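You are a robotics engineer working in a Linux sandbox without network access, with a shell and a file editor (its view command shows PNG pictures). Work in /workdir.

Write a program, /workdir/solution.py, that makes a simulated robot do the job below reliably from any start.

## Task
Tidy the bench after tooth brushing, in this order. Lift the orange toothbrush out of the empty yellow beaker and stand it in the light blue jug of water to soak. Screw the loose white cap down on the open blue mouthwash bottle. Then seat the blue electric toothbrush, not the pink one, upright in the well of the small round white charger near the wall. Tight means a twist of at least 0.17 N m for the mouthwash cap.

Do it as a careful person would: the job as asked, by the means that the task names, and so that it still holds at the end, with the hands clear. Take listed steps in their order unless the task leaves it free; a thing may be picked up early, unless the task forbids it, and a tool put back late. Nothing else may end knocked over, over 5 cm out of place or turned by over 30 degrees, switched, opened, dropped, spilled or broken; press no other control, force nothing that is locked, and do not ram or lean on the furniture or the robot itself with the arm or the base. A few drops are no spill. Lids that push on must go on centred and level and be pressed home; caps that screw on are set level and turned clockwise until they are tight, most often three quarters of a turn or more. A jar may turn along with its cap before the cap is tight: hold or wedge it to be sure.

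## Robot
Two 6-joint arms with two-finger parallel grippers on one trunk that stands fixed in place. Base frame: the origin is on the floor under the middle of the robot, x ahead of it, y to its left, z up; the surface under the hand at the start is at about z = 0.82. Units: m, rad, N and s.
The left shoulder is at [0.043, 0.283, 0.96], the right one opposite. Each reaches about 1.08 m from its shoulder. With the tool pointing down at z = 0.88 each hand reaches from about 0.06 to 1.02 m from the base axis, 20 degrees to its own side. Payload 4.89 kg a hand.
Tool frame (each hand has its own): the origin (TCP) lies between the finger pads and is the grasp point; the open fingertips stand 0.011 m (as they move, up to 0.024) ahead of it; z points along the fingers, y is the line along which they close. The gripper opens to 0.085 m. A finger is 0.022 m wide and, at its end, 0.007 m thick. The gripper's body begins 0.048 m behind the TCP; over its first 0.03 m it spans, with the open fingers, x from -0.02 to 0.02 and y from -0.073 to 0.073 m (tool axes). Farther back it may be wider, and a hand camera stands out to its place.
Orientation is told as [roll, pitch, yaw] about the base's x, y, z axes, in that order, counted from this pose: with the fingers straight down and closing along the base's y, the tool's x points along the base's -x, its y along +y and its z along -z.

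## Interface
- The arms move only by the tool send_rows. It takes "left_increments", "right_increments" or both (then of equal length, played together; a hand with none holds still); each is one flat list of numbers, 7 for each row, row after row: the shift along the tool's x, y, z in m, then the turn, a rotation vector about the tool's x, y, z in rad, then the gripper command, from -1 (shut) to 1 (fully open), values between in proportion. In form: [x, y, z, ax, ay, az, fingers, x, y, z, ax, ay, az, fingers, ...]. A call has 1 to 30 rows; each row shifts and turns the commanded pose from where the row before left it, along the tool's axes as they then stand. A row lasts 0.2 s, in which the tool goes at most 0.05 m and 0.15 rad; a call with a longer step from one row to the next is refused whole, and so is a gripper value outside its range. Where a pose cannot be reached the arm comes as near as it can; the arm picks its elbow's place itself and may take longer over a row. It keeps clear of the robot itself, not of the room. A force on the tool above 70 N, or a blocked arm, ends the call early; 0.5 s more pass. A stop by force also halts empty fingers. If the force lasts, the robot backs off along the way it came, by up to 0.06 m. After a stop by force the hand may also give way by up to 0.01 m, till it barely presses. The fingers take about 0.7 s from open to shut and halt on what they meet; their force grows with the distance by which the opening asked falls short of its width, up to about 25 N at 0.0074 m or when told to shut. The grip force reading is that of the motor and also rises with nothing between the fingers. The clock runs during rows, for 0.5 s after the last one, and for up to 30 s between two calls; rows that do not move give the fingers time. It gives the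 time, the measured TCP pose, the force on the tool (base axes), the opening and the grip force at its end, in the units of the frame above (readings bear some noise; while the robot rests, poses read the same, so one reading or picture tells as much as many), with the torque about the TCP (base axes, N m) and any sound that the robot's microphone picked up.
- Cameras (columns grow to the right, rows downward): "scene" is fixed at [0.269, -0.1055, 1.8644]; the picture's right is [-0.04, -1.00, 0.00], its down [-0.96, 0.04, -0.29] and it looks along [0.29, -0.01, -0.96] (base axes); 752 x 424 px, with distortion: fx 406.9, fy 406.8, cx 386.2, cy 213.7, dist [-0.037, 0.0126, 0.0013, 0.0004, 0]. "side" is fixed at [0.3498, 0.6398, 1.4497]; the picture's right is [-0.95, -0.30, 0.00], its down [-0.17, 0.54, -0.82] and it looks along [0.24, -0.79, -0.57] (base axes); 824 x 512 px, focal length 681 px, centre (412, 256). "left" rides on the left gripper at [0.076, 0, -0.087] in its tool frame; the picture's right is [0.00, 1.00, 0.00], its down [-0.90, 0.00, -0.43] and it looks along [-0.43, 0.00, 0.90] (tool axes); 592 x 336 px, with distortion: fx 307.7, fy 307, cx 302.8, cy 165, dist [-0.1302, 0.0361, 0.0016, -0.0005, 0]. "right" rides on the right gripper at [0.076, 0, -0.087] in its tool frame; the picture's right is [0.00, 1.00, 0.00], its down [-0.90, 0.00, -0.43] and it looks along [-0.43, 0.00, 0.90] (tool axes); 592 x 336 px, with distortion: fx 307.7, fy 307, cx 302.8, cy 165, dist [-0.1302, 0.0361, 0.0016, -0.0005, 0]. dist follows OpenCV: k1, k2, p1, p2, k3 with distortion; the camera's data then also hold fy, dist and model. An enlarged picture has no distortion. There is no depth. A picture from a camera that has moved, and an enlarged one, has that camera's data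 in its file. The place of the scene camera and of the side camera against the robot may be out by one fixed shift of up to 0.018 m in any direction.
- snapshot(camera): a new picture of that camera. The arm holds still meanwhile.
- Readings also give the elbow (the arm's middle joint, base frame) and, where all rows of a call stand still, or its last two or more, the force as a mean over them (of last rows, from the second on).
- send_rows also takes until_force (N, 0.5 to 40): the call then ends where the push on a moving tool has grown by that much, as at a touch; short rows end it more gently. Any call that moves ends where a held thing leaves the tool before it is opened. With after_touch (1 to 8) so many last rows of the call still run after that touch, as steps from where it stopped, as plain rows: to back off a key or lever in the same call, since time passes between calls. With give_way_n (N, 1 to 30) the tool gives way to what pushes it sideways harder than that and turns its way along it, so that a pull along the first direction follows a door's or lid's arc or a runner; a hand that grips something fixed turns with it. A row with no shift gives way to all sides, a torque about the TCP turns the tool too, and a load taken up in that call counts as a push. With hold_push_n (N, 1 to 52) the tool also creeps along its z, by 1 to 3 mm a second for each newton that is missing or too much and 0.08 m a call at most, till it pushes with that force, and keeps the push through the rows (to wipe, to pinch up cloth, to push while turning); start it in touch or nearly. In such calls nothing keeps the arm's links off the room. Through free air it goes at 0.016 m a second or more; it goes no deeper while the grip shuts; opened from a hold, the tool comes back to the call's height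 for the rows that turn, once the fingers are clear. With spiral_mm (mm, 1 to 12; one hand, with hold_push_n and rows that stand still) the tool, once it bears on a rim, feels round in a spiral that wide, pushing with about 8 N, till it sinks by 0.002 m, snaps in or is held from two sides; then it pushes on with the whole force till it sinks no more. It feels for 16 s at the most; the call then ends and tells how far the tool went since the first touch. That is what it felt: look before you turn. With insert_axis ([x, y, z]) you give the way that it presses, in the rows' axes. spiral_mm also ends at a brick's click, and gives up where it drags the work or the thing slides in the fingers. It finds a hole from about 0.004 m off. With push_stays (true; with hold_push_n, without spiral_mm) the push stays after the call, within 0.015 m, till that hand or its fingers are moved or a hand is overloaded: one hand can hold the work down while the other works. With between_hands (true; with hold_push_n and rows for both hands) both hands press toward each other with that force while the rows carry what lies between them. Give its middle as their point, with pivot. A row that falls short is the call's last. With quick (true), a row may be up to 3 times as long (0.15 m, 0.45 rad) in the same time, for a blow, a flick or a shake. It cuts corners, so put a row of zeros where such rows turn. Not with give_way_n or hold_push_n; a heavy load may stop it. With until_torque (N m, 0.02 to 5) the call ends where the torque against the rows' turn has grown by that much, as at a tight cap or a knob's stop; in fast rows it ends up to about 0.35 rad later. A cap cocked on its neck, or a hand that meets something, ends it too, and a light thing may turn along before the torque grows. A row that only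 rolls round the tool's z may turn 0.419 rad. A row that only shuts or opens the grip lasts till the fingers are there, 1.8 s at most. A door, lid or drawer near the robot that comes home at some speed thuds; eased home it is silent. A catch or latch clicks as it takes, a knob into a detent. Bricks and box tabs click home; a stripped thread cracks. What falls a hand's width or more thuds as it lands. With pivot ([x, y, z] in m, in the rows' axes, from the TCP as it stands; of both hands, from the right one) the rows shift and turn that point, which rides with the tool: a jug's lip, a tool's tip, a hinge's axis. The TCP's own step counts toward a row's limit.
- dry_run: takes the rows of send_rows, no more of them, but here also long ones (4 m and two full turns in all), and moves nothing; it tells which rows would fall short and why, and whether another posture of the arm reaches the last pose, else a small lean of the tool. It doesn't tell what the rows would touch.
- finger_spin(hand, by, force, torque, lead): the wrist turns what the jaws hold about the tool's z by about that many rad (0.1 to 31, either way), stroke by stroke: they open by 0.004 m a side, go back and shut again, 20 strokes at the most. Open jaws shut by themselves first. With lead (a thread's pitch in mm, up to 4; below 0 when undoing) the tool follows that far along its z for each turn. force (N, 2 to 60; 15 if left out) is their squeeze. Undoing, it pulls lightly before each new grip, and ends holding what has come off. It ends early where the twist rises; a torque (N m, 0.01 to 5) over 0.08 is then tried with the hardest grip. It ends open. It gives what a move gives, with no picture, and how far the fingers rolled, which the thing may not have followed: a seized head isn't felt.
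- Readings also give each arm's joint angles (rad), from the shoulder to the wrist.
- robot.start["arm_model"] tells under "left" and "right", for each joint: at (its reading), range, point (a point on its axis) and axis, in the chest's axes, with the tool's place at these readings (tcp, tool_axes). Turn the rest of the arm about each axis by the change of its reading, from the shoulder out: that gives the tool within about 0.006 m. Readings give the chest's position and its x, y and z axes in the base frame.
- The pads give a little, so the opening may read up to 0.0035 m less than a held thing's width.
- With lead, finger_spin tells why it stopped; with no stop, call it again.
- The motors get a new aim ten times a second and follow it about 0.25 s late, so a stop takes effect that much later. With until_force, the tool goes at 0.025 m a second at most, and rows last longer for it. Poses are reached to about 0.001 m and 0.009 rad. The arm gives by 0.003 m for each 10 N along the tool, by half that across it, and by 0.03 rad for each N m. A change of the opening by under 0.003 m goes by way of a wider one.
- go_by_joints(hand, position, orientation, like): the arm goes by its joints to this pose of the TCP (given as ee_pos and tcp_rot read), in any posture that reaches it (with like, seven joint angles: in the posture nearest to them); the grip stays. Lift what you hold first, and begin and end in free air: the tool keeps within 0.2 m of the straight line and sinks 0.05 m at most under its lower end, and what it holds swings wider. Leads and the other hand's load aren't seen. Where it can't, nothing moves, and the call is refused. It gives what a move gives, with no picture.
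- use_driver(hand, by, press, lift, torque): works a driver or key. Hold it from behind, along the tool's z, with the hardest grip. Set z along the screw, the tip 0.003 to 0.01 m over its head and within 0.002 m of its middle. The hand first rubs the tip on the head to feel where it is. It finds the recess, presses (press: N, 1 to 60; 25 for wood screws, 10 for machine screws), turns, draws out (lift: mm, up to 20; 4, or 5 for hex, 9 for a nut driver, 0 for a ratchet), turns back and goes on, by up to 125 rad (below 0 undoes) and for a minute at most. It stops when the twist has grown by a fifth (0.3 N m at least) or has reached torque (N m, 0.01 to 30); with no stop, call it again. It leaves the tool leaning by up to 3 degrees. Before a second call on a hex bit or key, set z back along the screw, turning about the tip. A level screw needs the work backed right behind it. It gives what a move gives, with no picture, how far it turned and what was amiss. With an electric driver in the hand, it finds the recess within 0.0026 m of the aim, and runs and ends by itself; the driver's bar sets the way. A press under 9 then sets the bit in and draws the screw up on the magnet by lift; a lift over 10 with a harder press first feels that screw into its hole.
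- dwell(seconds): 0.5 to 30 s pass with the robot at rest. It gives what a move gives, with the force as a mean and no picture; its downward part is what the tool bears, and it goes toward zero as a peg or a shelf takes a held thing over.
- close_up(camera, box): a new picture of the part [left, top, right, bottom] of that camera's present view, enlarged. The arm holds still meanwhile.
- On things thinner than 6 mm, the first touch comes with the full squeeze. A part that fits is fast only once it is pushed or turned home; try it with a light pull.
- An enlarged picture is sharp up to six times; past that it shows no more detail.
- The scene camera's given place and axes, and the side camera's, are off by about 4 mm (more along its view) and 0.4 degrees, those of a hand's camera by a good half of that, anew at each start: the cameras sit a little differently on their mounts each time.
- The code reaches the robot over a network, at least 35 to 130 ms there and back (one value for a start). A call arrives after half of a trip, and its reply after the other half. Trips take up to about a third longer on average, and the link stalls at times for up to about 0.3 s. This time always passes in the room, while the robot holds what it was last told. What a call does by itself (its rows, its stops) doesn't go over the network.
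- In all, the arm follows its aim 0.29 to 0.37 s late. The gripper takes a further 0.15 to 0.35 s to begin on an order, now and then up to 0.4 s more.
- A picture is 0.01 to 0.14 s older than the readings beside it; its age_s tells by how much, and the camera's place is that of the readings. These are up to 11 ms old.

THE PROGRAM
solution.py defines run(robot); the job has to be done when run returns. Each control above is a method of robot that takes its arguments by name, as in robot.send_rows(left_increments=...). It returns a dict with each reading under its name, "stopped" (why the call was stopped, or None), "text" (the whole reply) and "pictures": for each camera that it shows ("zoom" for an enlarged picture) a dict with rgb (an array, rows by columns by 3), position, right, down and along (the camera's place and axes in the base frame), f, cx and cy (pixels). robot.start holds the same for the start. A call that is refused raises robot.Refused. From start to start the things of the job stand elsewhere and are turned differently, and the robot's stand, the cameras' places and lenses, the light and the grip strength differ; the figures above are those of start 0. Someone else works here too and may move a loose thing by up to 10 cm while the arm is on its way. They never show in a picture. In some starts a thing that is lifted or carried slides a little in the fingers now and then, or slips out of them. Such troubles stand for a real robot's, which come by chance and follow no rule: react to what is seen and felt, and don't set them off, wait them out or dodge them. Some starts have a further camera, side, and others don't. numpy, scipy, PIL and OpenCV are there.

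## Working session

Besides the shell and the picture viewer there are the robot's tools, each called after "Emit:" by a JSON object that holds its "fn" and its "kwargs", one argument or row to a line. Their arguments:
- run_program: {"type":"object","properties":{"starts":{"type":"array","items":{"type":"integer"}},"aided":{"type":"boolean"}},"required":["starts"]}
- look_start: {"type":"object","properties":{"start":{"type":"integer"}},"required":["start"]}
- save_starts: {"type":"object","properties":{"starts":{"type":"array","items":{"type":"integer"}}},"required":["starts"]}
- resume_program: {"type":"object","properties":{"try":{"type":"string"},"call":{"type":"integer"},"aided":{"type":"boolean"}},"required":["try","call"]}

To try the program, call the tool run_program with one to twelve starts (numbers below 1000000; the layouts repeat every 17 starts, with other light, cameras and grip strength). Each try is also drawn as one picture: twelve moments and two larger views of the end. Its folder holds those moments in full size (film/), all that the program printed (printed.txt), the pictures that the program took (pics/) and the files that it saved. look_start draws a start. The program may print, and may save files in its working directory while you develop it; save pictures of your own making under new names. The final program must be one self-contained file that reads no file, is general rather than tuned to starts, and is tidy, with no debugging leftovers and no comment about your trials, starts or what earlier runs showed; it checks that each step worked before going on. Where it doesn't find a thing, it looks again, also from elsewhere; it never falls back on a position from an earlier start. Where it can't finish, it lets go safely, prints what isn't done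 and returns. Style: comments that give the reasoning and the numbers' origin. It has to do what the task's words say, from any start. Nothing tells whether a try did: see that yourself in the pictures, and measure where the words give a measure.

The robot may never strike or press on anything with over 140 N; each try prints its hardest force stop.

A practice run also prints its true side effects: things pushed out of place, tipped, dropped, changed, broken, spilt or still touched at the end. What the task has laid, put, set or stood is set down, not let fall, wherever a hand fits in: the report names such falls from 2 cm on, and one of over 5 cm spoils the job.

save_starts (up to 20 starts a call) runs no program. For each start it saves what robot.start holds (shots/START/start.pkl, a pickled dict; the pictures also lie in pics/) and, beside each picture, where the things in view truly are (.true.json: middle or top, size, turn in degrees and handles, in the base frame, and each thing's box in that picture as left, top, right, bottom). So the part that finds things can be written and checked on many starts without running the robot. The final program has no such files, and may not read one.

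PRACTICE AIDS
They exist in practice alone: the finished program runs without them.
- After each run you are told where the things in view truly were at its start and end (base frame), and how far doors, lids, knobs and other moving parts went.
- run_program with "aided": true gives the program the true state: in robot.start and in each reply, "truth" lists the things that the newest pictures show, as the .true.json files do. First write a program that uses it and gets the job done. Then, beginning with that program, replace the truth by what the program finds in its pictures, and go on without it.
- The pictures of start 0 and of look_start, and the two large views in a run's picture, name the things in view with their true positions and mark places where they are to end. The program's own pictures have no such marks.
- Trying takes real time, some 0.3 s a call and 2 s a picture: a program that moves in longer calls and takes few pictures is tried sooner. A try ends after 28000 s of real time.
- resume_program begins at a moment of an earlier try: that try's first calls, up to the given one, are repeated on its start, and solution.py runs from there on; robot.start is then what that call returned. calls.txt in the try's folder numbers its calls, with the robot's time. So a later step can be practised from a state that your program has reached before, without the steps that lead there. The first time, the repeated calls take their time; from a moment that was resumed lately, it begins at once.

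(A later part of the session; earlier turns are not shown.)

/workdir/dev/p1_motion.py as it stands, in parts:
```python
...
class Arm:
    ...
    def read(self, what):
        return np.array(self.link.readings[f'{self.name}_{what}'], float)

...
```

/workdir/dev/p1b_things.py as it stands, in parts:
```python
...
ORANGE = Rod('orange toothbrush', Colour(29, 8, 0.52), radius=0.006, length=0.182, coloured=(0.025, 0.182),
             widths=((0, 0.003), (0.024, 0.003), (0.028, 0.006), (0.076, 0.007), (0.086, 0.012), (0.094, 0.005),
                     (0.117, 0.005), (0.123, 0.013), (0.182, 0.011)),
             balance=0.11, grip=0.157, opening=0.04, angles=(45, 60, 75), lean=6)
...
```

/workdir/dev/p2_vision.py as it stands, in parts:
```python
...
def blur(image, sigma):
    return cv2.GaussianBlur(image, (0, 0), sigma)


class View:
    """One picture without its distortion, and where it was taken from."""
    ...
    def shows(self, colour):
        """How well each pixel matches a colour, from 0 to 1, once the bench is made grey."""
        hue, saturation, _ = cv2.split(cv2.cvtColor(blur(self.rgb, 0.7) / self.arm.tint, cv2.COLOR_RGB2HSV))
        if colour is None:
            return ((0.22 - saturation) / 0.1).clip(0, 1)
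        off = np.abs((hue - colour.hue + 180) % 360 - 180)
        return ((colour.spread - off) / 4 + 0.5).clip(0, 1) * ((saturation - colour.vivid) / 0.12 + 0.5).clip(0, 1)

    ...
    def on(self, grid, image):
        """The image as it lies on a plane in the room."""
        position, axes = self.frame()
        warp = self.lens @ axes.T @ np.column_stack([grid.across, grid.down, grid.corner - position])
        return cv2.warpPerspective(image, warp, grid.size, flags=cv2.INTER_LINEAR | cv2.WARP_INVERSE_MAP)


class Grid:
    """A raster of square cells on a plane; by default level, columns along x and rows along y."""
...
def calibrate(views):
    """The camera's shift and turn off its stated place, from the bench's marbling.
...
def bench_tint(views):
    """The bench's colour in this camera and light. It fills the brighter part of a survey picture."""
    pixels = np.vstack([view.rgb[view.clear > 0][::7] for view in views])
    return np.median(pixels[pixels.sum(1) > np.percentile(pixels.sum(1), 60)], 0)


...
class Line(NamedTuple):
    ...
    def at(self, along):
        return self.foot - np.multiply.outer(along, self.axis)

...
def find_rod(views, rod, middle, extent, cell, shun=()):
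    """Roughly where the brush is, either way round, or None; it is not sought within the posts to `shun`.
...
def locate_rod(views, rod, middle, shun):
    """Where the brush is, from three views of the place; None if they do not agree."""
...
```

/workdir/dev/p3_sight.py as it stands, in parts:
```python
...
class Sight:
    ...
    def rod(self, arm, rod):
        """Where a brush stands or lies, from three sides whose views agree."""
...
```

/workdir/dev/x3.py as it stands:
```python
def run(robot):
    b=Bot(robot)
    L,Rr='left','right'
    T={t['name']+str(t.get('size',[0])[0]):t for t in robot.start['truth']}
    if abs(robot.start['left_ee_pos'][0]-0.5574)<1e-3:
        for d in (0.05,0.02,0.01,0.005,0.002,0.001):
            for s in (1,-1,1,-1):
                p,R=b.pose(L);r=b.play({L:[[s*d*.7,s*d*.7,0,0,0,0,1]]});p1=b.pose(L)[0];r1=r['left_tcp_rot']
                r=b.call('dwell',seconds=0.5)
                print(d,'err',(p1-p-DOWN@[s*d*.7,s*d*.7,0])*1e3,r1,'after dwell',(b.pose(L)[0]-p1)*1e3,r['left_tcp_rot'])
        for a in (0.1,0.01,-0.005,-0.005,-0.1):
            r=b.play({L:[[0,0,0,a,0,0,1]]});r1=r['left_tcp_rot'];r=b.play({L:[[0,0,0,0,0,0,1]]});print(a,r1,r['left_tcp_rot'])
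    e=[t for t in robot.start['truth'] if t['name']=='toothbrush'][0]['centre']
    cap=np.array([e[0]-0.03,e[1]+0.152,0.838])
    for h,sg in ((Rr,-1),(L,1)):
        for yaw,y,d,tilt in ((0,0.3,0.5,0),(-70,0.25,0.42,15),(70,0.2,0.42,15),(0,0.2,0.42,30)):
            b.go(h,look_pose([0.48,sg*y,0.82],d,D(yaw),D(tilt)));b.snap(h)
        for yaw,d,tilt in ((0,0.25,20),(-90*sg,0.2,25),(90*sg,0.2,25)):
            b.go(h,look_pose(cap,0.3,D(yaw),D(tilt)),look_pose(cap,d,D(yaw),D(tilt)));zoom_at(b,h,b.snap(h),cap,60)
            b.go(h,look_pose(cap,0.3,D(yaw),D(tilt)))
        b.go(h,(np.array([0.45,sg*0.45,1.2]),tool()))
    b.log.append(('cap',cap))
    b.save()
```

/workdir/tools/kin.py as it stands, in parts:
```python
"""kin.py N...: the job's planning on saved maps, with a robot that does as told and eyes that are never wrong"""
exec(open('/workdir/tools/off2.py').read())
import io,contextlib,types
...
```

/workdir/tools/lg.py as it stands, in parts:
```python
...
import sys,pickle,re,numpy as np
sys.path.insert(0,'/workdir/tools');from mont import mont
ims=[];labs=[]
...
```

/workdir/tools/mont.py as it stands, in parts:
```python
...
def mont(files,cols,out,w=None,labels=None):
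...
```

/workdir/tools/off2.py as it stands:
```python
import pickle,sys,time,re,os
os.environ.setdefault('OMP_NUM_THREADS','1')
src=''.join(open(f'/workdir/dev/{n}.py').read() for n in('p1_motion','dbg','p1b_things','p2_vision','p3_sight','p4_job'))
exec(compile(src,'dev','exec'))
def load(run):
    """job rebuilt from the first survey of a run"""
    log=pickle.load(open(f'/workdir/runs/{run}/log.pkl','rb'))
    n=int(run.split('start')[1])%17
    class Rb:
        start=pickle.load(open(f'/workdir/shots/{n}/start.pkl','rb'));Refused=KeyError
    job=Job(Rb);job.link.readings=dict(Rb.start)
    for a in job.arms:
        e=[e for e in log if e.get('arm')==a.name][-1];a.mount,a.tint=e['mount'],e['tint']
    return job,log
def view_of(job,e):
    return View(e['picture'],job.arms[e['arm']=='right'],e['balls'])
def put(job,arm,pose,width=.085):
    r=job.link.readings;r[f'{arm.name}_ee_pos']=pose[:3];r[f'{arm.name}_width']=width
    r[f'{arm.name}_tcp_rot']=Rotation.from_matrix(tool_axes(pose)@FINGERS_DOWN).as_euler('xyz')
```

```bash
cd /workdir; ls runs/*/log.pkl | tr '\n' ' '; grep -E "rod orange|survey orange|calibrate" runs/034_start115/dbg.txt | head -14 | cut -c1-220; echo; grep -E "rod orange|survey orange|stays|held|Trouble|calibrate" runs/034_start364/dbg.txt | head -24 | cut -c1-200
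cat > /tmp/c2.py <<'E'
exec(open('/workdir/tools/off2.py').read())
sys.path.insert(0,'/workdir/tools'); from mont import mont
ims=[];lab=[]
for run in ['034_start115','034_start363','034_start355','034_start364','034_start334','011_start3']:
    job,log=load(run); print(run,[a.tint for a in job.arms])
    sv=[e for e in log if 'picture' in e][:32]; t=[e['truth'] for e in sv if 'toothbrush' in e['truth']][0]['toothbrush']['centre']
    for i in (4,15,22):
        v=view_of(job,sv[i]); g=Grid(t,(.11,.05),.0006,(0,1,0),(1,0,0)); im=v.on(g,v.rgb)[...,::-1].astype(np.uint8); m=v.on(g,v.shows(ORANGE.colour))
        ims.append(np.vstack([im,np.repeat((m*255).astype(np.uint8)[...,None],3,2)[40:-40]])); lab.append(f'{run[4:]} {i} {sv[i]["arm"]}')
mont(ims,3,'/workdir/out/m.png',None,lab)
E
python3 /tmp/c2.py
```

```text
runs/011_start1/log.pkl runs/011_start10/log.pkl runs/011_start11/log.pkl runs/011_start12/log.pkl runs/011_start13/log.pkl runs/011_start14/log.pkl runs/011_start16/log.pkl runs/011_start2/log.pkl runs/011_start3/log.pkl runs/011_start5/log.pkl runs/011_start6/log.pkl runs/011_start8/log.pkl runs/034_start115/log.pkl runs/034_start334/log.pkl runs/034_start355/log.pkl runs/034_start358/log.pkl runs/034_start363/log.pkl runs/034_start364/log.pkl    calibrate 821 [-0.2 -1.  -0.3 -2.3 -1.2  2.7] 0.14
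   calibrate 1378 [ 0.1 -0.4 -3.4 -1.1 -0.1 -3.9] 0.11
   rod orange toothbrush 35 [[0.7287, 0.4319, 0.8231], [0.7208, 0.4916, 0.8223]] len 0.06 std [0.0166 0.0035 0.0009] skew 0.007
  survey orange toothbrush [([0.725, 0.462, 0.823], None)] ([0.45, -0.072, 0.918], -90.0, 0)
   rod orange toothbrush 1068 [[0.7187, 0.3986, 0.8307], [0.7128, 0.5158, 0.8226]] len 0.118 std [0.029  0.0097 0.0025] skew 0.016
   rod orange toothbrush 1466 [[0.715, 0.5132, 0.821], [0.7168, 0.3916, 0.8393]] len 0.123 std [0.03   0.0105 0.0032] skew -0.016
   rod orange toothbrush 900 [[0.7251, 0.4034, 0.8267], [0.7115, 0.5154, 0.8242]] len 0.113 std [0.0306 0.0075 0.0025] skew 0.007
   rod orange toothbrush 801 [[0.7238, 0.402, 0.8276], [0.7126, 0.5154, 0.823]] len 0.114 std [0.0289 0.0072 0.0025] skew 0.011
  rod orange toothbrush [0.7164 0.5852 0.8106 0.7297 0.4952 0.8105 0.7431 0.4052 0.8103] ([0.45, -0.072, 0.918], -90.0, 0)
   rod orange toothbrush 36 [[0.7287, 0.4244, 0.8251], [0.7215, 0.4912, 0.8214]] len 0.067 std [0.0168 0.0035 0.0008] skew 0.011
  survey orange toothbrush [([0.725, 0.458, 0.823], None)] ([0.45, -0.072, 0.918], -90.0, 0)
   rod orange toothbrush 1072 [[0.7211, 0.3983, 0.83], [0.7111, 0.517, 0.8233]] len 0.119 std [0.0288 0.0097 0.0025] skew 0.013
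   rod orange toothbrush 1548 [[0.7166, 0.5148, 0.82], [0.7157, 0.3836, 0.8425]] len 0.133 std [0.031  0.0109 0.0032] skew -0.012
   rod orange toothbrush 852 [[0.7246, 0.4033, 0.8274], [0.713, 0.5156, 0.8231]] len 0.113 std [0.0296 0.0074 0.0026] skew 0.016

   calibrate 1045 [-1.3  0.5  0.2 -5.8 -1.5 -0.6] 0.12
   calibrate 1309 [ 2.  -1.8 -2.   0.8  0.9  4.1] 0.08
   rod orange toothbrush 387 [[0.4941, -0.0991, 0.9197], [0.5014, 0.0159, 0.9095]] len 0.116 std [0.0293 0.0174 0.0023] skew -0.035
  survey orange toothbrush [([0.498, -0.042, 0.915], None)] ([0.5, -0.072, 0.918], -90.0, 0)
   rod orange toothbrush 174 [[0.5012, 0.0154, 0.9112], [0.4986, -0.1016, 0.9113]] len 0.117 std [0.0366 0.0038 0.0018] skew 0.01
  rod orange toothbrush [ 0.4988 -0.1646  0.9123  0.499  -0.0736  0.9131  0.4991  0.0174  0.914 ] ([0.5, -0.072, 0.918], -90.0, 0)
  stays orange toothbrush [-0.0003 -0.0004] [-0.    -0.001 -0.   ] ([0.5, -0.072, 0.918], -90.0, 0)
  stays jug [ 0.481  -0.4613  0.9699] [ 0.4798 -0.4605  0.9699] ([0.481, -0.46, 0.824], 149.0, None)
  held orange toothbrush foot moved [ 0.7095 -1.656  -7.9962] turned -0.6 mid [ 0.4878 -0.4566  1.122 ] ([0.485, -0.458, 1.132], -137.0, 84)
  stays jug [ 0.4812 -0.4611  0.9699] [ 0.4798 -0.4605  0.9699] ([0.481, -0.46, 0.824], 149.0, None)
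  held orange toothbrush foot moved [-0.3151 -0.0872 -3.9908] turned 0.2 mid [ 0.4853 -0.4555  1.1258] ([0.483, -0.457, 1.14], -137.0, 83)
  stays jug [ 0.481  -0.4607  0.9699] [ 0.4798 -0.4605  0.9699] ([0.481, -0.46, 0.824], 149.0, None)
  held orange toothbrush foot moved [ 1.2966  0.7729 11.9095] turned 0.1 mid [ 0.4875 -0.4528  1.1427] ([0.485, -0.455, 1.145], -140.0, 83)
  stays bottle [0.5733 0.2767 0.9272] [0.5738 0.2764 0.9272] ([0.574, 0.277, 0.874], 30.0, 0)
  stays cap [0.4695 0.08   0.8372] [0.4691 0.08   0.8372] ([0.47, 0.08, 0.829], -90.0, 0)
  stays electric toothbrush [0.001  0.0006] [0. 0. 0.] ([0.77, 0.2, 0.941], -90.0, 0)
  stays charger [1.0258 0.1362 0.8613] [1.0262 0.1357 0.8613] ([1.026, 0.136, 0.834], 101.0, None)
  held electric toothbrush foot moved [-1.4571  1.26   -1.9982] turned -0.1 mid [1.0246 0.1363 1.0509] ([1.025, 0.136, 1.053], -8.0, 0)
  held electric toothbrush foot moved [-1.5645  0.7731 22.9879] turned 1.1 mid [1.0277 0.137  0.9767] ([1.029, 0.137, 0.955], -8.0, 0)
034_start115 [array([234.1484, 212.9219, 174.1562], dtype=float32), array([254.8984, 254.8008, 228.7031], dtype=float32)]
034_start363 [array([228.    , 214.3125, 185.3125], dtype=float32), array([254.5938, 216.6758, 175.6025], dtype=float32)]
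034_start355 [array([184.    , 170.6973, 143.6406], dtype=float32), array([251.375 , 239.1016, 205.9556], dtype=float32)]
034_start364 [array([254.7842, 254.3076, 233.8613], dtype=float32), array([243.6875, 230.0938, 201.0957], dtype=float32)]
034_start334 [array([254.125 , 199.8125, 160.1973], dtype=float32), array([201.3076, 192.0723, 176.8125], dtype=float32)]
011_start3 [None, None]Traceback (most recent call last):
  File "/tmp/c2.py", line 8, in <module>
    v=view_of(job,sv[i]); g=Grid(t,(.11,.05),.0006,(0,1,0),(1,0,0)); im=v.on(g,v.rgb)[...,::-1].astype(np.uint8); m=v.on(g,v.shows(ORANGE.colour))
                                                                                                                           ~~~~~~~^^^^^^^^^^^^^^^
  File "dev", line 742, in shows
TypeError: unsupported operand type(s) for /: 'float' and 'NoneType'
```

View /workdir/out/m.png

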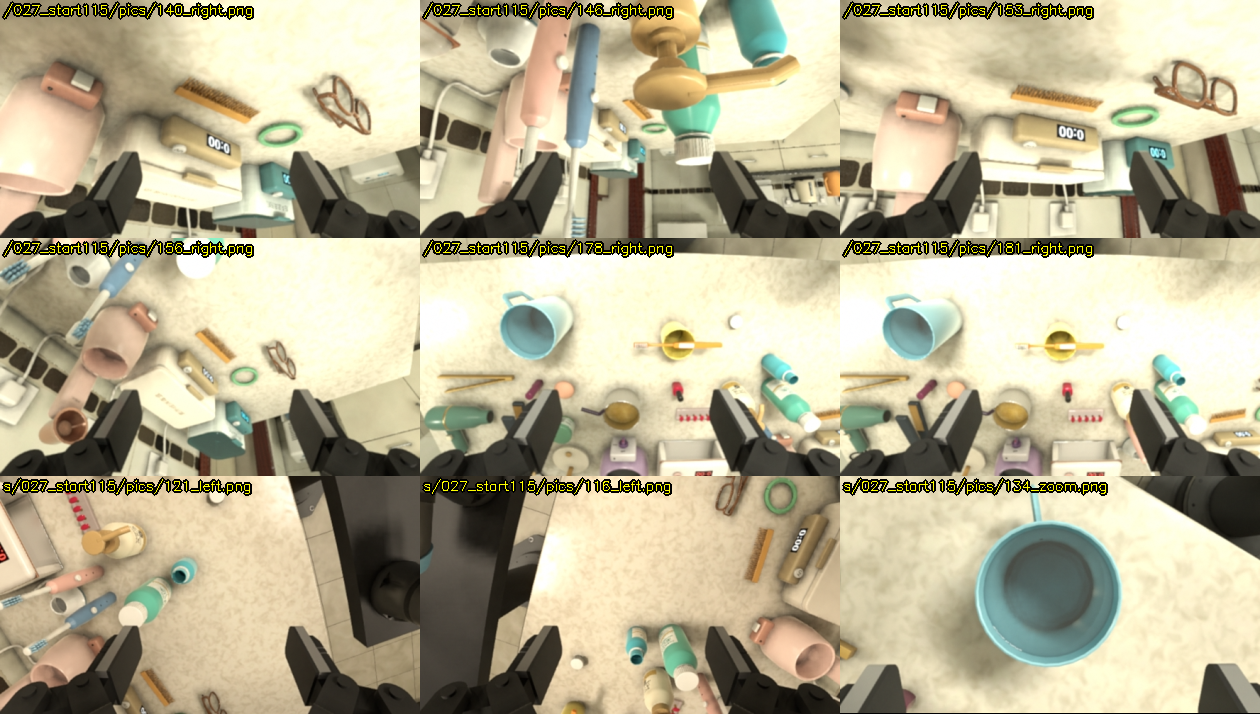

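```bash
cd /workdir && cat >> tools/off2.py <<'E'
def survey_of(run):
    """job, log, views of the first survey (tint recomputed), truth"""
    job,log=load(run); sv=[e for e in log if 'picture' in e][:32]; vs=[view_of(job,e) for e in sv]; T={}
    for e in sv:
        for k,t in e['truth'].items(): T.setdefault(k,t)
    for a,o in ((job.arms[1],0),(job.arms[0],16)):
        a.tint=bench_tint(vs[o:o+7])
        if not np.any(a.mount): a.mount=calibrate(vs[o+1:o+7:2]+vs[o+14:o+16])
    return job,log,vs,T
def used(vs): return [v for o in (0,16) for v in vs[o:o+7:2]+vs[o+7:o+14:2]+vs[o+14:o+16]]
E
cat > /tmp/c2.py <<'E'
exec(open('/workdir/tools/off2.py').read())
sys.path.insert(0,'/workdir/tools'); from mont import mont
ims=[];lab=[]
for run in ['034_start115','034_start363','034_start355','034_start364','034_start334','011_start3']:
    job,log,vs,T=survey_of(run); t=T['toothbrush']['centre']
    for i in (4,15,22):
        v=vs[i]; g=Grid(t,(.11,.045),.00055,(0,1,0),(1,0,0)); im=v.on(g,v.rgb)[...,::-1].astype(np.uint8); m=v.on(g,v.shows(ORANGE.colour))
        ims.append(np.vstack([im,np.repeat((m*255).astype(np.uint8)[...,None],3,2)[25:-25:2]])); lab.append(f'{run[4:]} {i} {v.arm.name}')
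mont(ims,3,'/workdir/out/m2.png',None,lab)
E
python3 /tmp/c2.py | grep -v calib
```

```text
(no output)
```

View /workdir/out/m2.png

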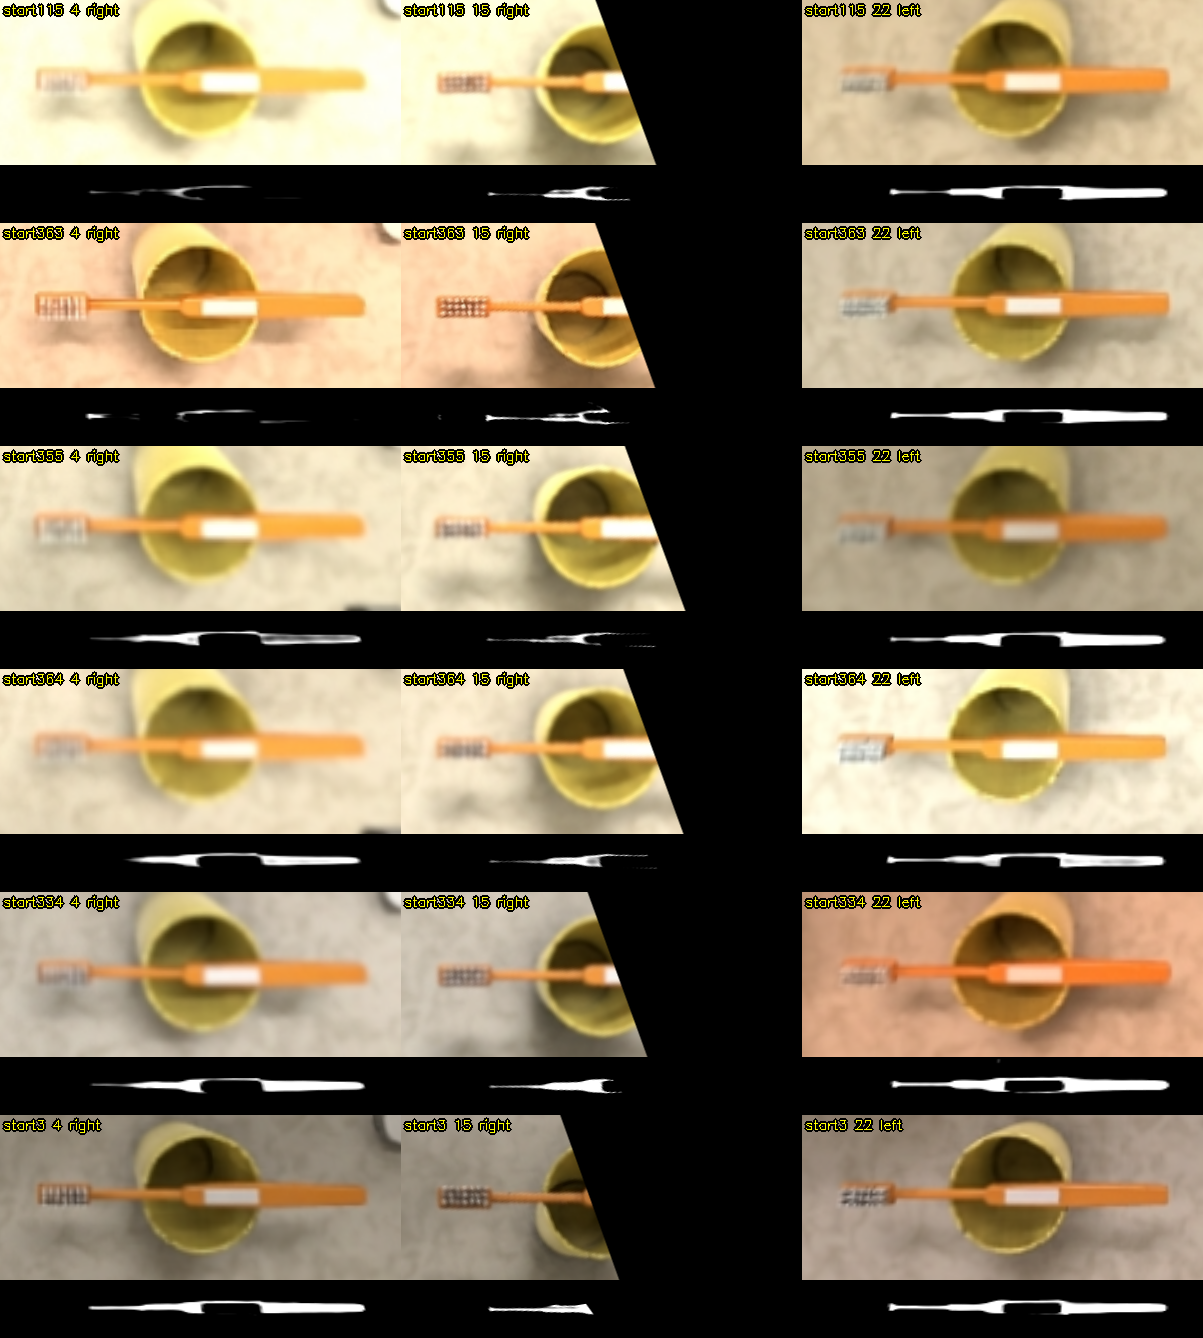

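```bash
cd /workdir && cat > /tmp/c3.py <<'E'
exec(open('/workdir/tools/off2.py').read())
import glob
def tint2(views):
    pixels=np.vstack([view.rgb[view.clear>0][::7] for view in views])
    def brighter(p): return np.median(p[p.sum(1)>np.percentile(p.sum(1),60)],0)
    t=brighter(pixels[pixels.max(1)<245]); return t*(brighter(pixels)/t).max()
np.set_printoptions(precision=2)
S={}
for f in sorted(glob.glob('/workdir/runs/*/log.pkl'))[6:]:
    run=f.split('/')[-2]; job,log,vs,T=survey_of(run); c=np.array(T['toothbrush']['centre']); d=c-[.45,-.072,.918]
    for a,o,i in((job.arms[1],0,4),(job.arms[0],16,21)):
        t=tint2(vs[o:o+7]); out=f'{run[9:]:4}{a.name[0]} {t.round().astype(int)}'
        for n,p,ii in(('brush',c+[0,.065,0],i),('rim',c+[.032,.002,-.008],i),('comb',np.array([.727,.462,.825])+d,29 if o else 6),('tongs',np.array([.572,-.6,.832])+d,1 if not o else None)):
            if ii is None: continue
            if n=='comb' and o: ii=16
            v=vs[ii]; px=v.pixels(p)
            if not(5<px[0]<587 and 5<px[1]<331): continue
            q=cv2.getRectSubPix(blur(v.rgb,.7),(7,7) if n!='rim' else (3,3),tuple(map(float,px))).reshape(-1,3); q=q[np.argsort(q[:,2]-q[:,0])[:6]].mean(0); b=q/t
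            h=cv2.cvtColor(np.float32([[b]]),cv2.COLOR_RGB2HSV)[0,0]; out+=f' |{n} {b}{"*" if q[0]>245 else " "}h{h[0]:.0f} s{h[1]:.2f}'
        print(out)
E
python3 /tmp/c3.py | grep -v calib
```

```text
16  r [235 222 200] |brush [1.08 0.8  0.36]*h36 s0.66 |rim [0.96 0.92 0.61] h53 s0.36 |comb [0.45 0.38 0.31] h31 s0.31 |tongs [0.46 0.47 0.5 ] h222 s0.07
16  l [215 211 193] |brush [1.13 0.76 0.33] h32 s0.71 |rim [0.95 0.92 0.62] h55 s0.34 |comb [0.81 0.63 0.39] h35 s0.52
2   r [192 186 164] |brush [1.12 0.72 0.29] h31 s0.74 |rim [0.98 0.95 0.65] h54 s0.34 |comb [0.85 0.66 0.41] h34 s0.52 |tongs [0.58 0.49 0.33] h39 s0.43
2   l [188 186 172] |brush [1.14 0.73 0.3 ] h31 s0.74 |rim [0.85 0.8  0.53] h51 s0.38 |comb [0.85 0.65 0.4 ] h34 s0.53
3   r [166 156 139] |brush [1.1  0.7  0.27] h31 s0.76 |rim [0.94 0.9  0.55] h55 s0.41 |comb [0.87 0.67 0.4 ] h35 s0.54 |tongs [0.7  0.61 0.43] h39 s0.39
3   l [190 172 156] |brush [1.06 0.67 0.27] h30 s0.74 |rim [0.83 0.79 0.49] h53 s0.41 |comb [0.89 0.69 0.41] h35 s0.54
5   r [182 175 157] |brush [1.17 0.76 0.3 ] h31 s0.74 |rim [0.93 0.89 0.57] h52 s0.38 |comb [0.8  0.62 0.37] h34 s0.53 |tongs [0.55 0.48 0.33] h39 s0.40
5   l [190 184 168] |brush [1.09 0.69 0.29] h30 s0.74 |rim [0.83 0.79 0.51] h51 s0.39 |comb [0.76 0.59 0.36] h34 s0.53
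6   r [179 171 153] |brush [1.18 0.76 0.31] h31 s0.74 |rim [0.94 0.9  0.59] h53 s0.37 |comb [0.78 0.6  0.37] h33 s0.53 |tongs [0.6  0.52 0.36] h39 s0.40
6   l [180 171 151] |brush [1.14 0.71 0.29] h30 s0.74 |rim [0.88 0.83 0.54] h51 s0.38 |comb [0.94 0.72 0.43] h34 s0.54
8   r [220 209 181] |brush [1.12 0.74 0.3 ]*h32 s0.74 |rim [0.9  0.86 0.5 ] h54 s0.44 |comb [0.9  0.71 0.43] h36 s0.53 |tongs [0.71 0.63 0.43] h41 s0.39
8   l [190 190 171] |brush [1.13 0.73 0.3 ] h31 s0.73 |rim [0.82 0.76 0.42] h52 s0.48 |comb [0.8  0.62 0.37] h35 s0.54
115 r [284 272 229] |brush [0.89 0.77 0.39]*h45 s0.56 |rim [0.88 0.85 0.56]*h54 s0.37 |comb [0.85 0.67 0.42] h35 s0.51 |tongs [0.65 0.56 0.4 ] h39 s0.39
115 l [235 213 174] |brush [1.08 0.73 0.3 ]*h33 s0.72 |rim [0.91 0.87 0.55] h52 s0.39 |comb [0.83 0.65 0.39] h35 s0.53
334 r [201 192 177] |brush [1.19 0.78 0.33] h32 s0.72 |rim [0.95 0.91 0.55] h54 s0.42 |comb [0.84 0.65 0.41] h34 s0.52 |tongs [0.59 0.5  0.35] h38 s0.40
334 l [264 201 160] |brush [0.96 0.79 0.33]*h43 s0.66 |rim [0.92 0.96 0.61] h66 s0.36 |comb [0.81 0.63 0.38] h34 s0.53
355 r [252 240 206] |brush [1.   0.73 0.31]*h37 s0.69 |rim [0.87 0.83 0.55] h52 s0.37 |comb [0.76 0.59 0.39] h34 s0.49 |tongs [0.51 0.43 0.3 ] h38 s0.40
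355 l [184 171 144] |brush [1.1  0.71 0.29] h31 s0.74 |rim [0.78 0.73 0.42] h51 s0.46 |comb [0.88 0.68 0.42] h34 s0.52
358 r [213 206 182] |brush [1.19 0.8  0.35]*h32 s0.70 |rim [0.96 0.94 0.63] h55 s0.34 |comb [0.82 0.64 0.38] h35 s0.54 |tongs [0.64 0.55 0.38] h40 s0.41
358 l [213 198 173] |brush [1.12 0.74 0.31] h32 s0.72 |rim [0.9  0.87 0.6 ] h55 s0.34 |comb [0.84 0.66 0.4 ] h35 s0.53
363 r [268 218 176] |brush [0.95 0.79 0.37]*h44 s0.61 |rim [0.88 0.88 0.51] h59 s0.42 |comb [0.79 0.62 0.37] h35 s0.53 |tongs [0.61 0.53 0.38] h40 s0.38
363 l [229 215 185] |brush [1.04 0.69 0.29] h32 s0.72 |rim [0.88 0.83 0.51] h52 s0.43 |comb [0.9  0.7  0.42] h35 s0.53
364 r [246 232 201] |brush [1.03 0.76 0.38]*h35 s0.63 |rim [0.95 0.93 0.72] h53 s0.25 |comb [0.73 0.58 0.38] h34 s0.48 |tongs [0.44 0.38 0.27] h37 s0.39
364 l [274 263 234] |brush [0.93 0.69 0.3 ]*h37 s0.67 |rim [0.82 0.77 0.56] h50 s0.32 |comb [0.81 0.64 0.4 ] h35 s0.51
```

```bash
cd /workdir && cat > /tmp/c4.py <<'E'
exec(open('/workdir/tools/off2.py').read())
import glob,io,contextlib
old_tint,old_shows=bench_tint,View.shows
def tint2(views):
    pixels=np.vstack([view.rgb[view.clear>0][::7] for view in views])
    def brighter(p): return np.median(p[p.sum(1)>np.percentile(p.sum(1),60)],0)
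    t=brighter(pixels[pixels.max(1)<245]); return t*(brighter(pixels)/t).max()
def mk(lit,gate):
  def shows(self,colour):
    rgb=blur(self.rgb,.7); b=rgb/self.arm.tint; fl=b.max(2,keepdims=True)
    if colour and colour.hue==29: fl=np.maximum(fl,np.float32(lit)*(b[...,1:2]<gate))
    hue,saturation,_=cv2.split(cv2.cvtColor(np.where(rgb>245,fl,b).astype(np.float32),cv2.COLOR_RGB2HSV))
    if colour is None: return ((0.22-saturation)/0.1).clip(0,1)
    off=np.abs((hue-colour.hue+180)%360-180)
    return ((colour.spread-off)/4+.5).clip(0,1)*((saturation-colour.vivid)/.12+.5).clip(0,1)
  return shows
V={'old':(old_tint,old_shows,.52),'nogate.6':(tint2,mk(1.15,9),.6),'g.85/.52':(tint2,mk(1.15,.85),.52),'g.85/.6':(tint2,mk(1.15,.85),.6),'g.9/.6':(tint2,mk(1.15,.9),.6)}
print(list(V))
for run in sys.argv[1:]:
  with contextlib.redirect_stdout(io.StringIO()): job,log,vs,T=survey_of(run)
  P=[e for e in log if 'picture' in e]; c=np.array(T['toothbrush']['centre']); base=[tint2(vs[16:23]),tint2(vs[:7])]
  close=[e for e in P[32:] if e['by'][-1]=='rod' and 'soak_brush' in e['by']][:3] if '115' not in run else []
  for level in (0,275,305):
    def ex(e):
        g=max(1,level/base[e['arm']=='right'][1]); p=dict(e['picture']); p['rgb']=(np.asarray(p['rgb'])*g).clip(0,255); return view_of(job,dict(e,picture=p))
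    vs=[ex(e) for e in P[:32]]; cv=[ex(e) for e in close]; out=f'{run[9:]:3} {level:3}'
    for name,(tf,sh,viv) in V.items():
        View.shows=sh; job.arms[1].tint,job.arms[0].tint=tf(vs[:7]),tf(vs[16:23]); rod=ORANGE._replace(colour=ORANGE.colour._replace(vivid=viv))
        b=io.StringIO()
        with contextlib.redirect_stdout(b):
            l=find_rod(used(vs),rod,np.array([.65,0.]),(.45,.7),.004); n=re.findall(r'toothbrush (\d+)',b.getvalue())
            m=locate_rod(cv,rod,c,()) if cv else None
        out+=' | '+(f'{np.linalg.norm(l.at(.1)-c)*1000:3.0f}/{n[-1]:>4}' if l else '  -     ')
        if cv: out+=(' %4.1f %4.1f'%(np.abs(m.at([0,.182])-c-[0,0,-.004])[:,[0,2]].max()*1000,(m.foot[1]-c[1]+.091)*1000) if m else '    -    -')
    print(out,flush=True)
E
(python3 /tmp/c4.py 034_start115 034_start363 034_start364 011_start3 011_start16 > /tmp/a.txt 2>&1 & python3 /tmp/c4.py 034_start355 034_start334 034_start358 011_start12 011_start13 > /tmp/b.txt 2>&1; wait); cat /tmp/a.txt /tmp/b.txt
```

```text
['old', 'nogate.6', 'g.85/.52', 'g.85/.6', 'g.9/.6']
115   0 | 609/  34 |  62/ 208 |  61/ 413 |  62/ 208 |  62/ 208
115 275 | 607/ 506 |  62/ 213 |  61/ 410 |  62/ 213 |  62/ 213
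115 305 | 604/ 323 |  62/ 189 |  61/ 310 |  62/ 189 |  62/ 189
363   0 |  60/ 235  3.1 -1.7 |  60/ 333  2.0 -1.3 |  60/ 459  2.6 -1.6 |  60/ 333  2.6 -2.2 |  60/ 333  2.6 -1.3
363 275 | 607/ 504    -    - |  60/ 359    -    - |  61/ 489    -    - |  60/ 359    -    - |  60/ 359    -    -
363 305 | 591/ 311    -    - |  62/ 351    -    - |  61/ 449    -    - |  62/ 351    -    - |  62/ 351    -    -
364   0 |  34/ 387  1.7 -1.5 |  60/ 319  1.7 -1.7 |  59/ 450  1.6 -1.5 |  60/ 319  1.7 -1.7 |  60/ 319  1.7 -1.7
364 275 | 607/ 234    -    - |  59/ 341  3.6 -2.2 |  60/ 440  3.3 -2.2 |  59/ 341  3.6 -2.2 |  59/ 341  3.6 -2.2
364 305 | 606/ 374    -    - |  59/ 293  3.3 -2.3 |  59/ 465  3.6 -2.9 |  59/ 293  3.3 -2.3 |  59/ 293  3.3 -2.3
3     0 |  26/ 709 |  62/ 322 |  26/ 709 |  62/ 322 |  62/ 322
3   275 | 607/ 430 |  62/ 315 |  61/ 432 |  62/ 313 |  62/ 315
3   305 | 478/ 103 |  61/ 179 |  59/ 249 |  61/ 179 |  61/ 179
16    0 |  57/ 206 |  66/ 215 |  23/ 415 |  66/ 207 |  66/ 215
16  275 | 608/ 273 |  65/ 229 |  60/ 374 |  65/ 229 |  65/ 229
16  305 | 609/  38 |  24/  44 |  48/ 107 |  24/  44 |  24/  44
['old', 'nogate.6', 'g.85/.52', 'g.85/.6', 'g.9/.6']
355   0 |  60/ 405    -    - |  59/ 363  2.1 -1.8 |  59/ 496  2.2 -1.0 |  59/ 363    -    - |  59/ 363  2.2 -1.7
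355 275 | 607/ 542    -    - |  60/ 375  2.8 -3.6 |  59/ 486  3.0 -2.6 |  60/ 375    -    - |  60/ 375  2.8 -3.6
355 305 | 603/ 397    -    - |  59/ 348    -    - |  60/ 435    -    - |  59/ 348    -    - |  59/ 348    -    -
334   0 |  64/ 306  1.4 -1.0 |  62/ 296  1.0 -0.2 |  20/ 550  1.4 -1.0 |  63/ 293  1.0 -0.2 |  62/ 296  1.0 -0.2
334 275 | 609/ 473    -    - |  61/ 296    -    - |  61/ 404  2.2 -1.0 |  61/ 296    -    - |  61/ 296    -    -
numpy/_core/fromnumeric.py:3860: RuntimeWarning: Mean of empty slice.
  return _methods._mean(a, axis=axis, dtype=dtype,
numpy/_core/_methods.py:136: RuntimeWarning: invalid value encountered in divide
  ret = um.true_divide(
334 305 |   -         -    - |   -         -    - |   -         -    - |   -         -    - |   -         -    -
358   0 |  63/ 376  1.2 -0.9 |  66/ 225  3.5 -1.2 |  63/ 376  1.2 -0.9 |  66/ 225  3.5 -1.2 |  66/ 225  3.5 -1.2
358 275 | 607/ 454    -    - |  64/ 239  4.1 -1.4 |  72/ 415  4.1 -1.0 |  64/ 239  4.2 -1.4 |  64/ 239  4.1 -1.4
358 305 | 605/ 268    -    - |  65/  78  4.3 -1.5 |  57/ 157  4.4 -1.5 |  65/  78  4.3 -1.5 |  65/  78  4.3 -1.5
12    0 |  64/ 539 |  66/ 352 |  64/ 539 |  66/ 352 |  66/ 352
12  275 | 609/ 213 |  64/ 394 |  64/ 548 |  64/ 394 |  64/ 394
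12  305 |   -      |   -      |   -      |   -      |   -     
13    0 |  60/ 385 |  61/ 221 |  61/ 407 |  61/ 221 |  61/ 221
13  275 | 607/ 365 |  61/ 284 |  60/ 442 |  61/ 284 |  61/ 284
13  305 | 607/ 190 |  62/ 204 |  60/ 408 |  62/ 204 |  62/ 204
```

```bash
cd /workdir && python3 - <<'E'
s=open('/tmp/c4.py').read()
s=s[:s.index("V={")]+'''
sys.path.insert(0,'/workdir/tools'); from mont import mont
ims=[];lab=[]
for run,level in (('034_start355',0),('034_start363',310),('034_start355',310),('034_start334',310)):
  with contextlib.redirect_stdout(io.StringIO()): job,log,vs,T=survey_of(run)
  P=[e for e in log if 'picture' in e]; c=np.array(T['toothbrush']['centre']); base=[tint2(vs[16:23]),tint2(vs[:7])]
  close=[e for e in P[32:] if e['by'][-1]=='rod' and 'soak_brush' in e['by']]; print(run,level,len(close)); close=close[:3]
  def ex(e):
        g=max(1,level/base[e['arm']=='right'][0]); p=dict(e['picture']); p['rgb']=(np.asarray(p['rgb'])*g).clip(0,255); return view_of(job,dict(e,picture=p))
  vs=[ex(e) for e in P[:32]]; cv=[ex(e) for e in close]
  View.shows=mk(1.15,.88); job.arms[1].tint,job.arms[0].tint=tint2(vs[:7]),tint2(vs[16:23]); rod=ORANGE._replace(colour=ORANGE.colour._replace(vivid=.57))
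  print(locate_rod(cv,rod,c,()),c)
  for v in cv:
    g=Grid(c-[0,0,.004],(.11,.045),.00055,(0,1,0),(1,0,0)); im=v.on(g,v.rgb)[...,::-1].astype(np.uint8); m=np.dstack([v.on(g,v.shows(k)) for k in (rod.colour,rod.colour,rod.colour.paled)])
    ims.append(np.vstack([im,(m*255).astype(np.uint8)[20:-20]])); lab.append(f'{run[4:]} {level}')
mont(ims,3,'/workdir/out/m2.png',None,lab)
'''
open('/tmp/c5.py','w').write(s)
E
python3 /tmp/c5.py | cut -c1-170
```

```text
034_start355 0 4
   rod orange toothbrush 70 [[0.5013, -0.0537, 0.908], [0.5026, 0.0151, 0.9143]] len 0.069 std [0.0197 0.0035 0.0009] skew 0.002
     mid_plane [-4.5   4.5   0.62  1.  ]
     mid_plane [-1.5   0.    0.52  1.  ]
     mid_plane [ 3.5  -4.5   0.56  1.  ]
     fit_rod rank 2 of 3 miss 3.6
None [ 0.5   -0.072  0.918]
034_start363 310 3
   rod orange toothbrush 127 [[0.4534, -0.0503, 0.908], [0.4524, 0.0149, 0.9134]] len 0.065 std [0.018  0.0039 0.0025] skew 0.001
     mid_plane [-2.5   2.5   0.62  1.  ]
     mid_plane [ 0.5  -4.    0.48  1.  ]
     mid_plane [ 5.   -7.    0.58  1.  ]
     fit_rod rank 2 of 3 miss 0.9
     mid_plane [-0.5   0.5   0.88  1.  ]
     mid_plane [1.   1.   0.64 1.  ]
     mid_plane [ 4.  -1.5  0.8  1. ]
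     fit_rod rank 2 of 3 miss 0.9
Line(foot=array([ 0.4501, -0.1642,  0.9136]), axis=array([-0.0135, -0.9998,  0.0114])) [ 0.45  -0.072  0.918]
034_start355 310 4
   rod orange toothbrush 46 [[0.5247, -0.053, 0.8724], [0.4992, -0.0487, 0.9072]] len 0.043 std [0.0133 0.0071 0.0011] skew -0.001
     mid_plane [1.5 0.  0.7 1. ]
     mid_plane [-18.5   12.     0.41   1.  ]
     mid_plane [5.   5.   0.22 1.  ]
     fit_rod rank 2 of 3 miss 8.5
None [ 0.5   -0.072  0.918]
034_start334 310 3
   rod orange toothbrush 101 [[0.4506, -0.102, 0.9125], [0.4532, 0.0149, 0.9101]] len 0.117 std [0.0335 0.0054 0.0027] skew -0.004
     mid_plane [0.   0.   0.77 1.  ]
     mid_plane [-2.    0.5   0.57  1.  ]
     mid_plane [-1.5   0.    0.58  1.  ]
     fit_rod rank 2 of 3 miss 0.8
     mid_plane [0.5  0.5  0.86 1.  ]
     mid_plane [0.   0.   0.68 1.  ]
     mid_plane [ 0.   -1.    0.69  1.  ]
     fit_rod rank 2 of 3 miss 0.6
Line(foot=array([ 0.4499, -0.164 ,  0.9136]), axis=array([-0.0111, -0.9999,  0.0074])) [ 0.45  -0.072  0.918]
```

View /workdir/out/m2.png

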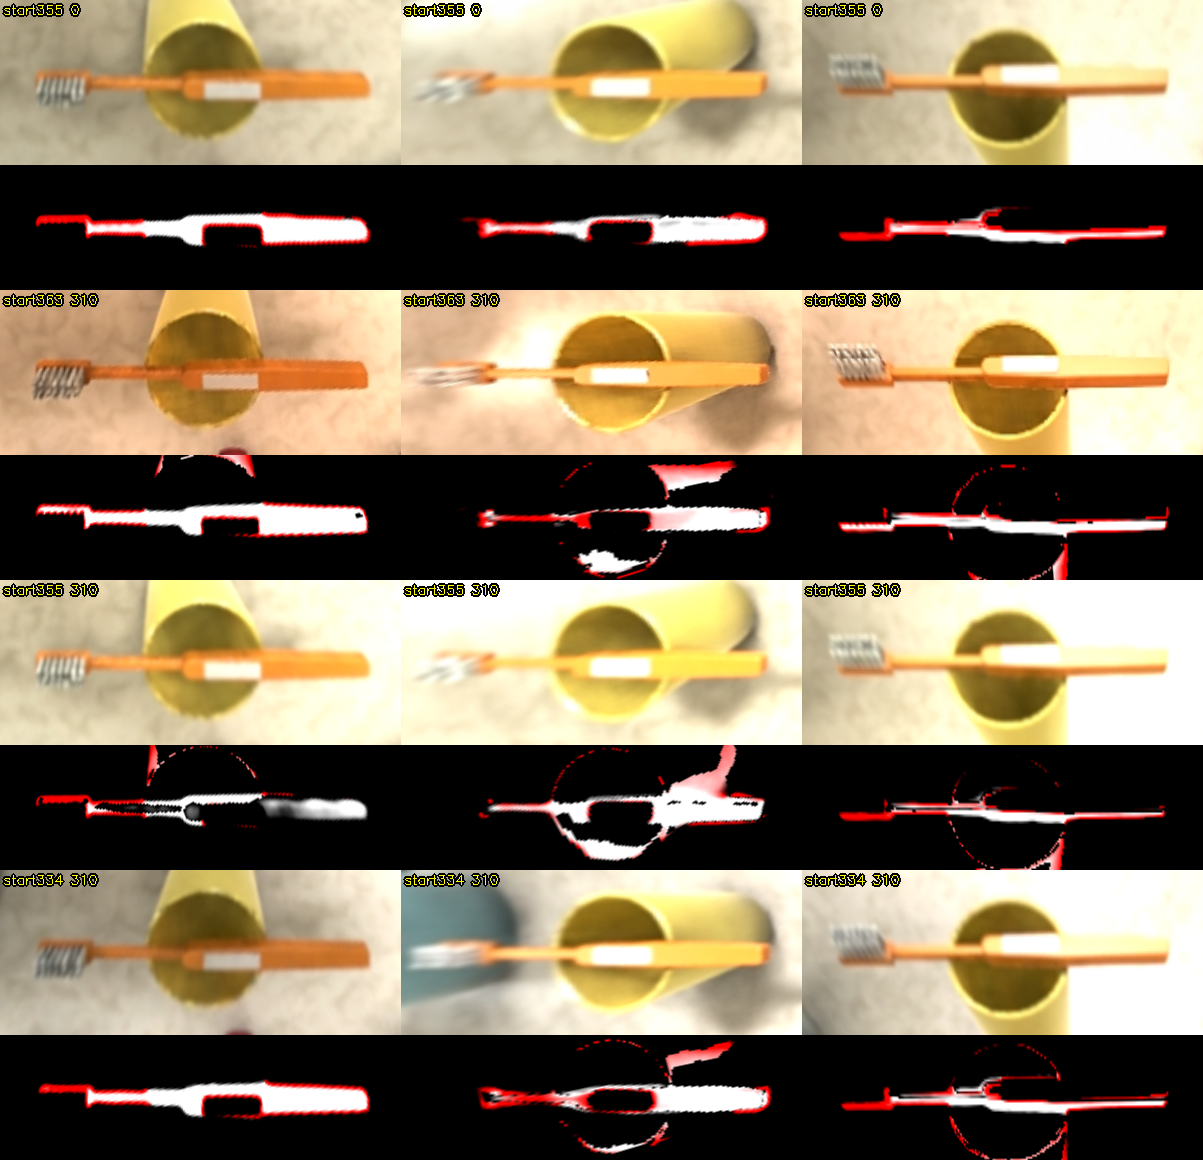

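```bash
cd /workdir; ls; ls dev tools; cat /tmp/ed.py; wc -l dev/*.py; grep -n "bench_tint\|def shows\|vivid\|class Colour" dev/p*.py
```

```text
dev
m.png
m1.png
m2.png
out
pics
runs
shots
solution.py
start0
tools
dev:
core.py
dbg.py
final_v1.py
final_v2.py
kin.py
p1_motion.py
p1b_things.py
p2_vision.py
p3_sight.py
p4_job.py
x1.py
x2.py
x3.py
x4.py
x5.py
x6.py
x7.py
x8.py

tools:
build.py
capview.py
col.py
expo.py
hm.py
kin.py
lg.py
mont.py
off.py
off2.py
pr.sh
rect.py
scan.py
summ.py
def sub(f,a,b):
    f='/workdir/dev/'+f+'.py';s=open(f).read();assert s.count(a)==1,(f,a,s.count(a));open(f,'w').write(s.replace(a,b))
   111 dev/core.py
    27 dev/dbg.py
  1901 dev/final_v1.py
  1903 dev/final_v2.py
    68 dev/kin.py
   622 dev/p1_motion.py
    59 dev/p1b_things.py
   451 dev/p2_vision.py
   307 dev/p3_sight.py
   588 dev/p4_job.py
    29 dev/x1.py
    25 dev/x2.py
    23 dev/x3.py
    56 dev/x4.py
    21 dev/x5.py
    26 dev/x6.py
    18 dev/x7.py
    23 dev/x8.py
  6258 total
dev/p1b_things.py:7:class Colour(NamedTuple):
dev/p1b_things.py:10:    vivid: float        # least saturation
dev/p1b_things.py:15:        return self._replace(vivid=0.6 * self.vivid)
dev/p2_vision.py:32:    def shows(self, colour):
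dev/p2_vision.py:38:        return ((colour.spread - off) / 4 + 0.5).clip(0, 1) * ((saturation - colour.vivid) / 0.12 + 0.5).clip(0, 1)
dev/p2_vision.py:187:def bench_tint(views):
dev/p3_sight.py:64:                arm.tint, arm.mount = bench_tint(front), calibrate(front[1::2] + turned)
```

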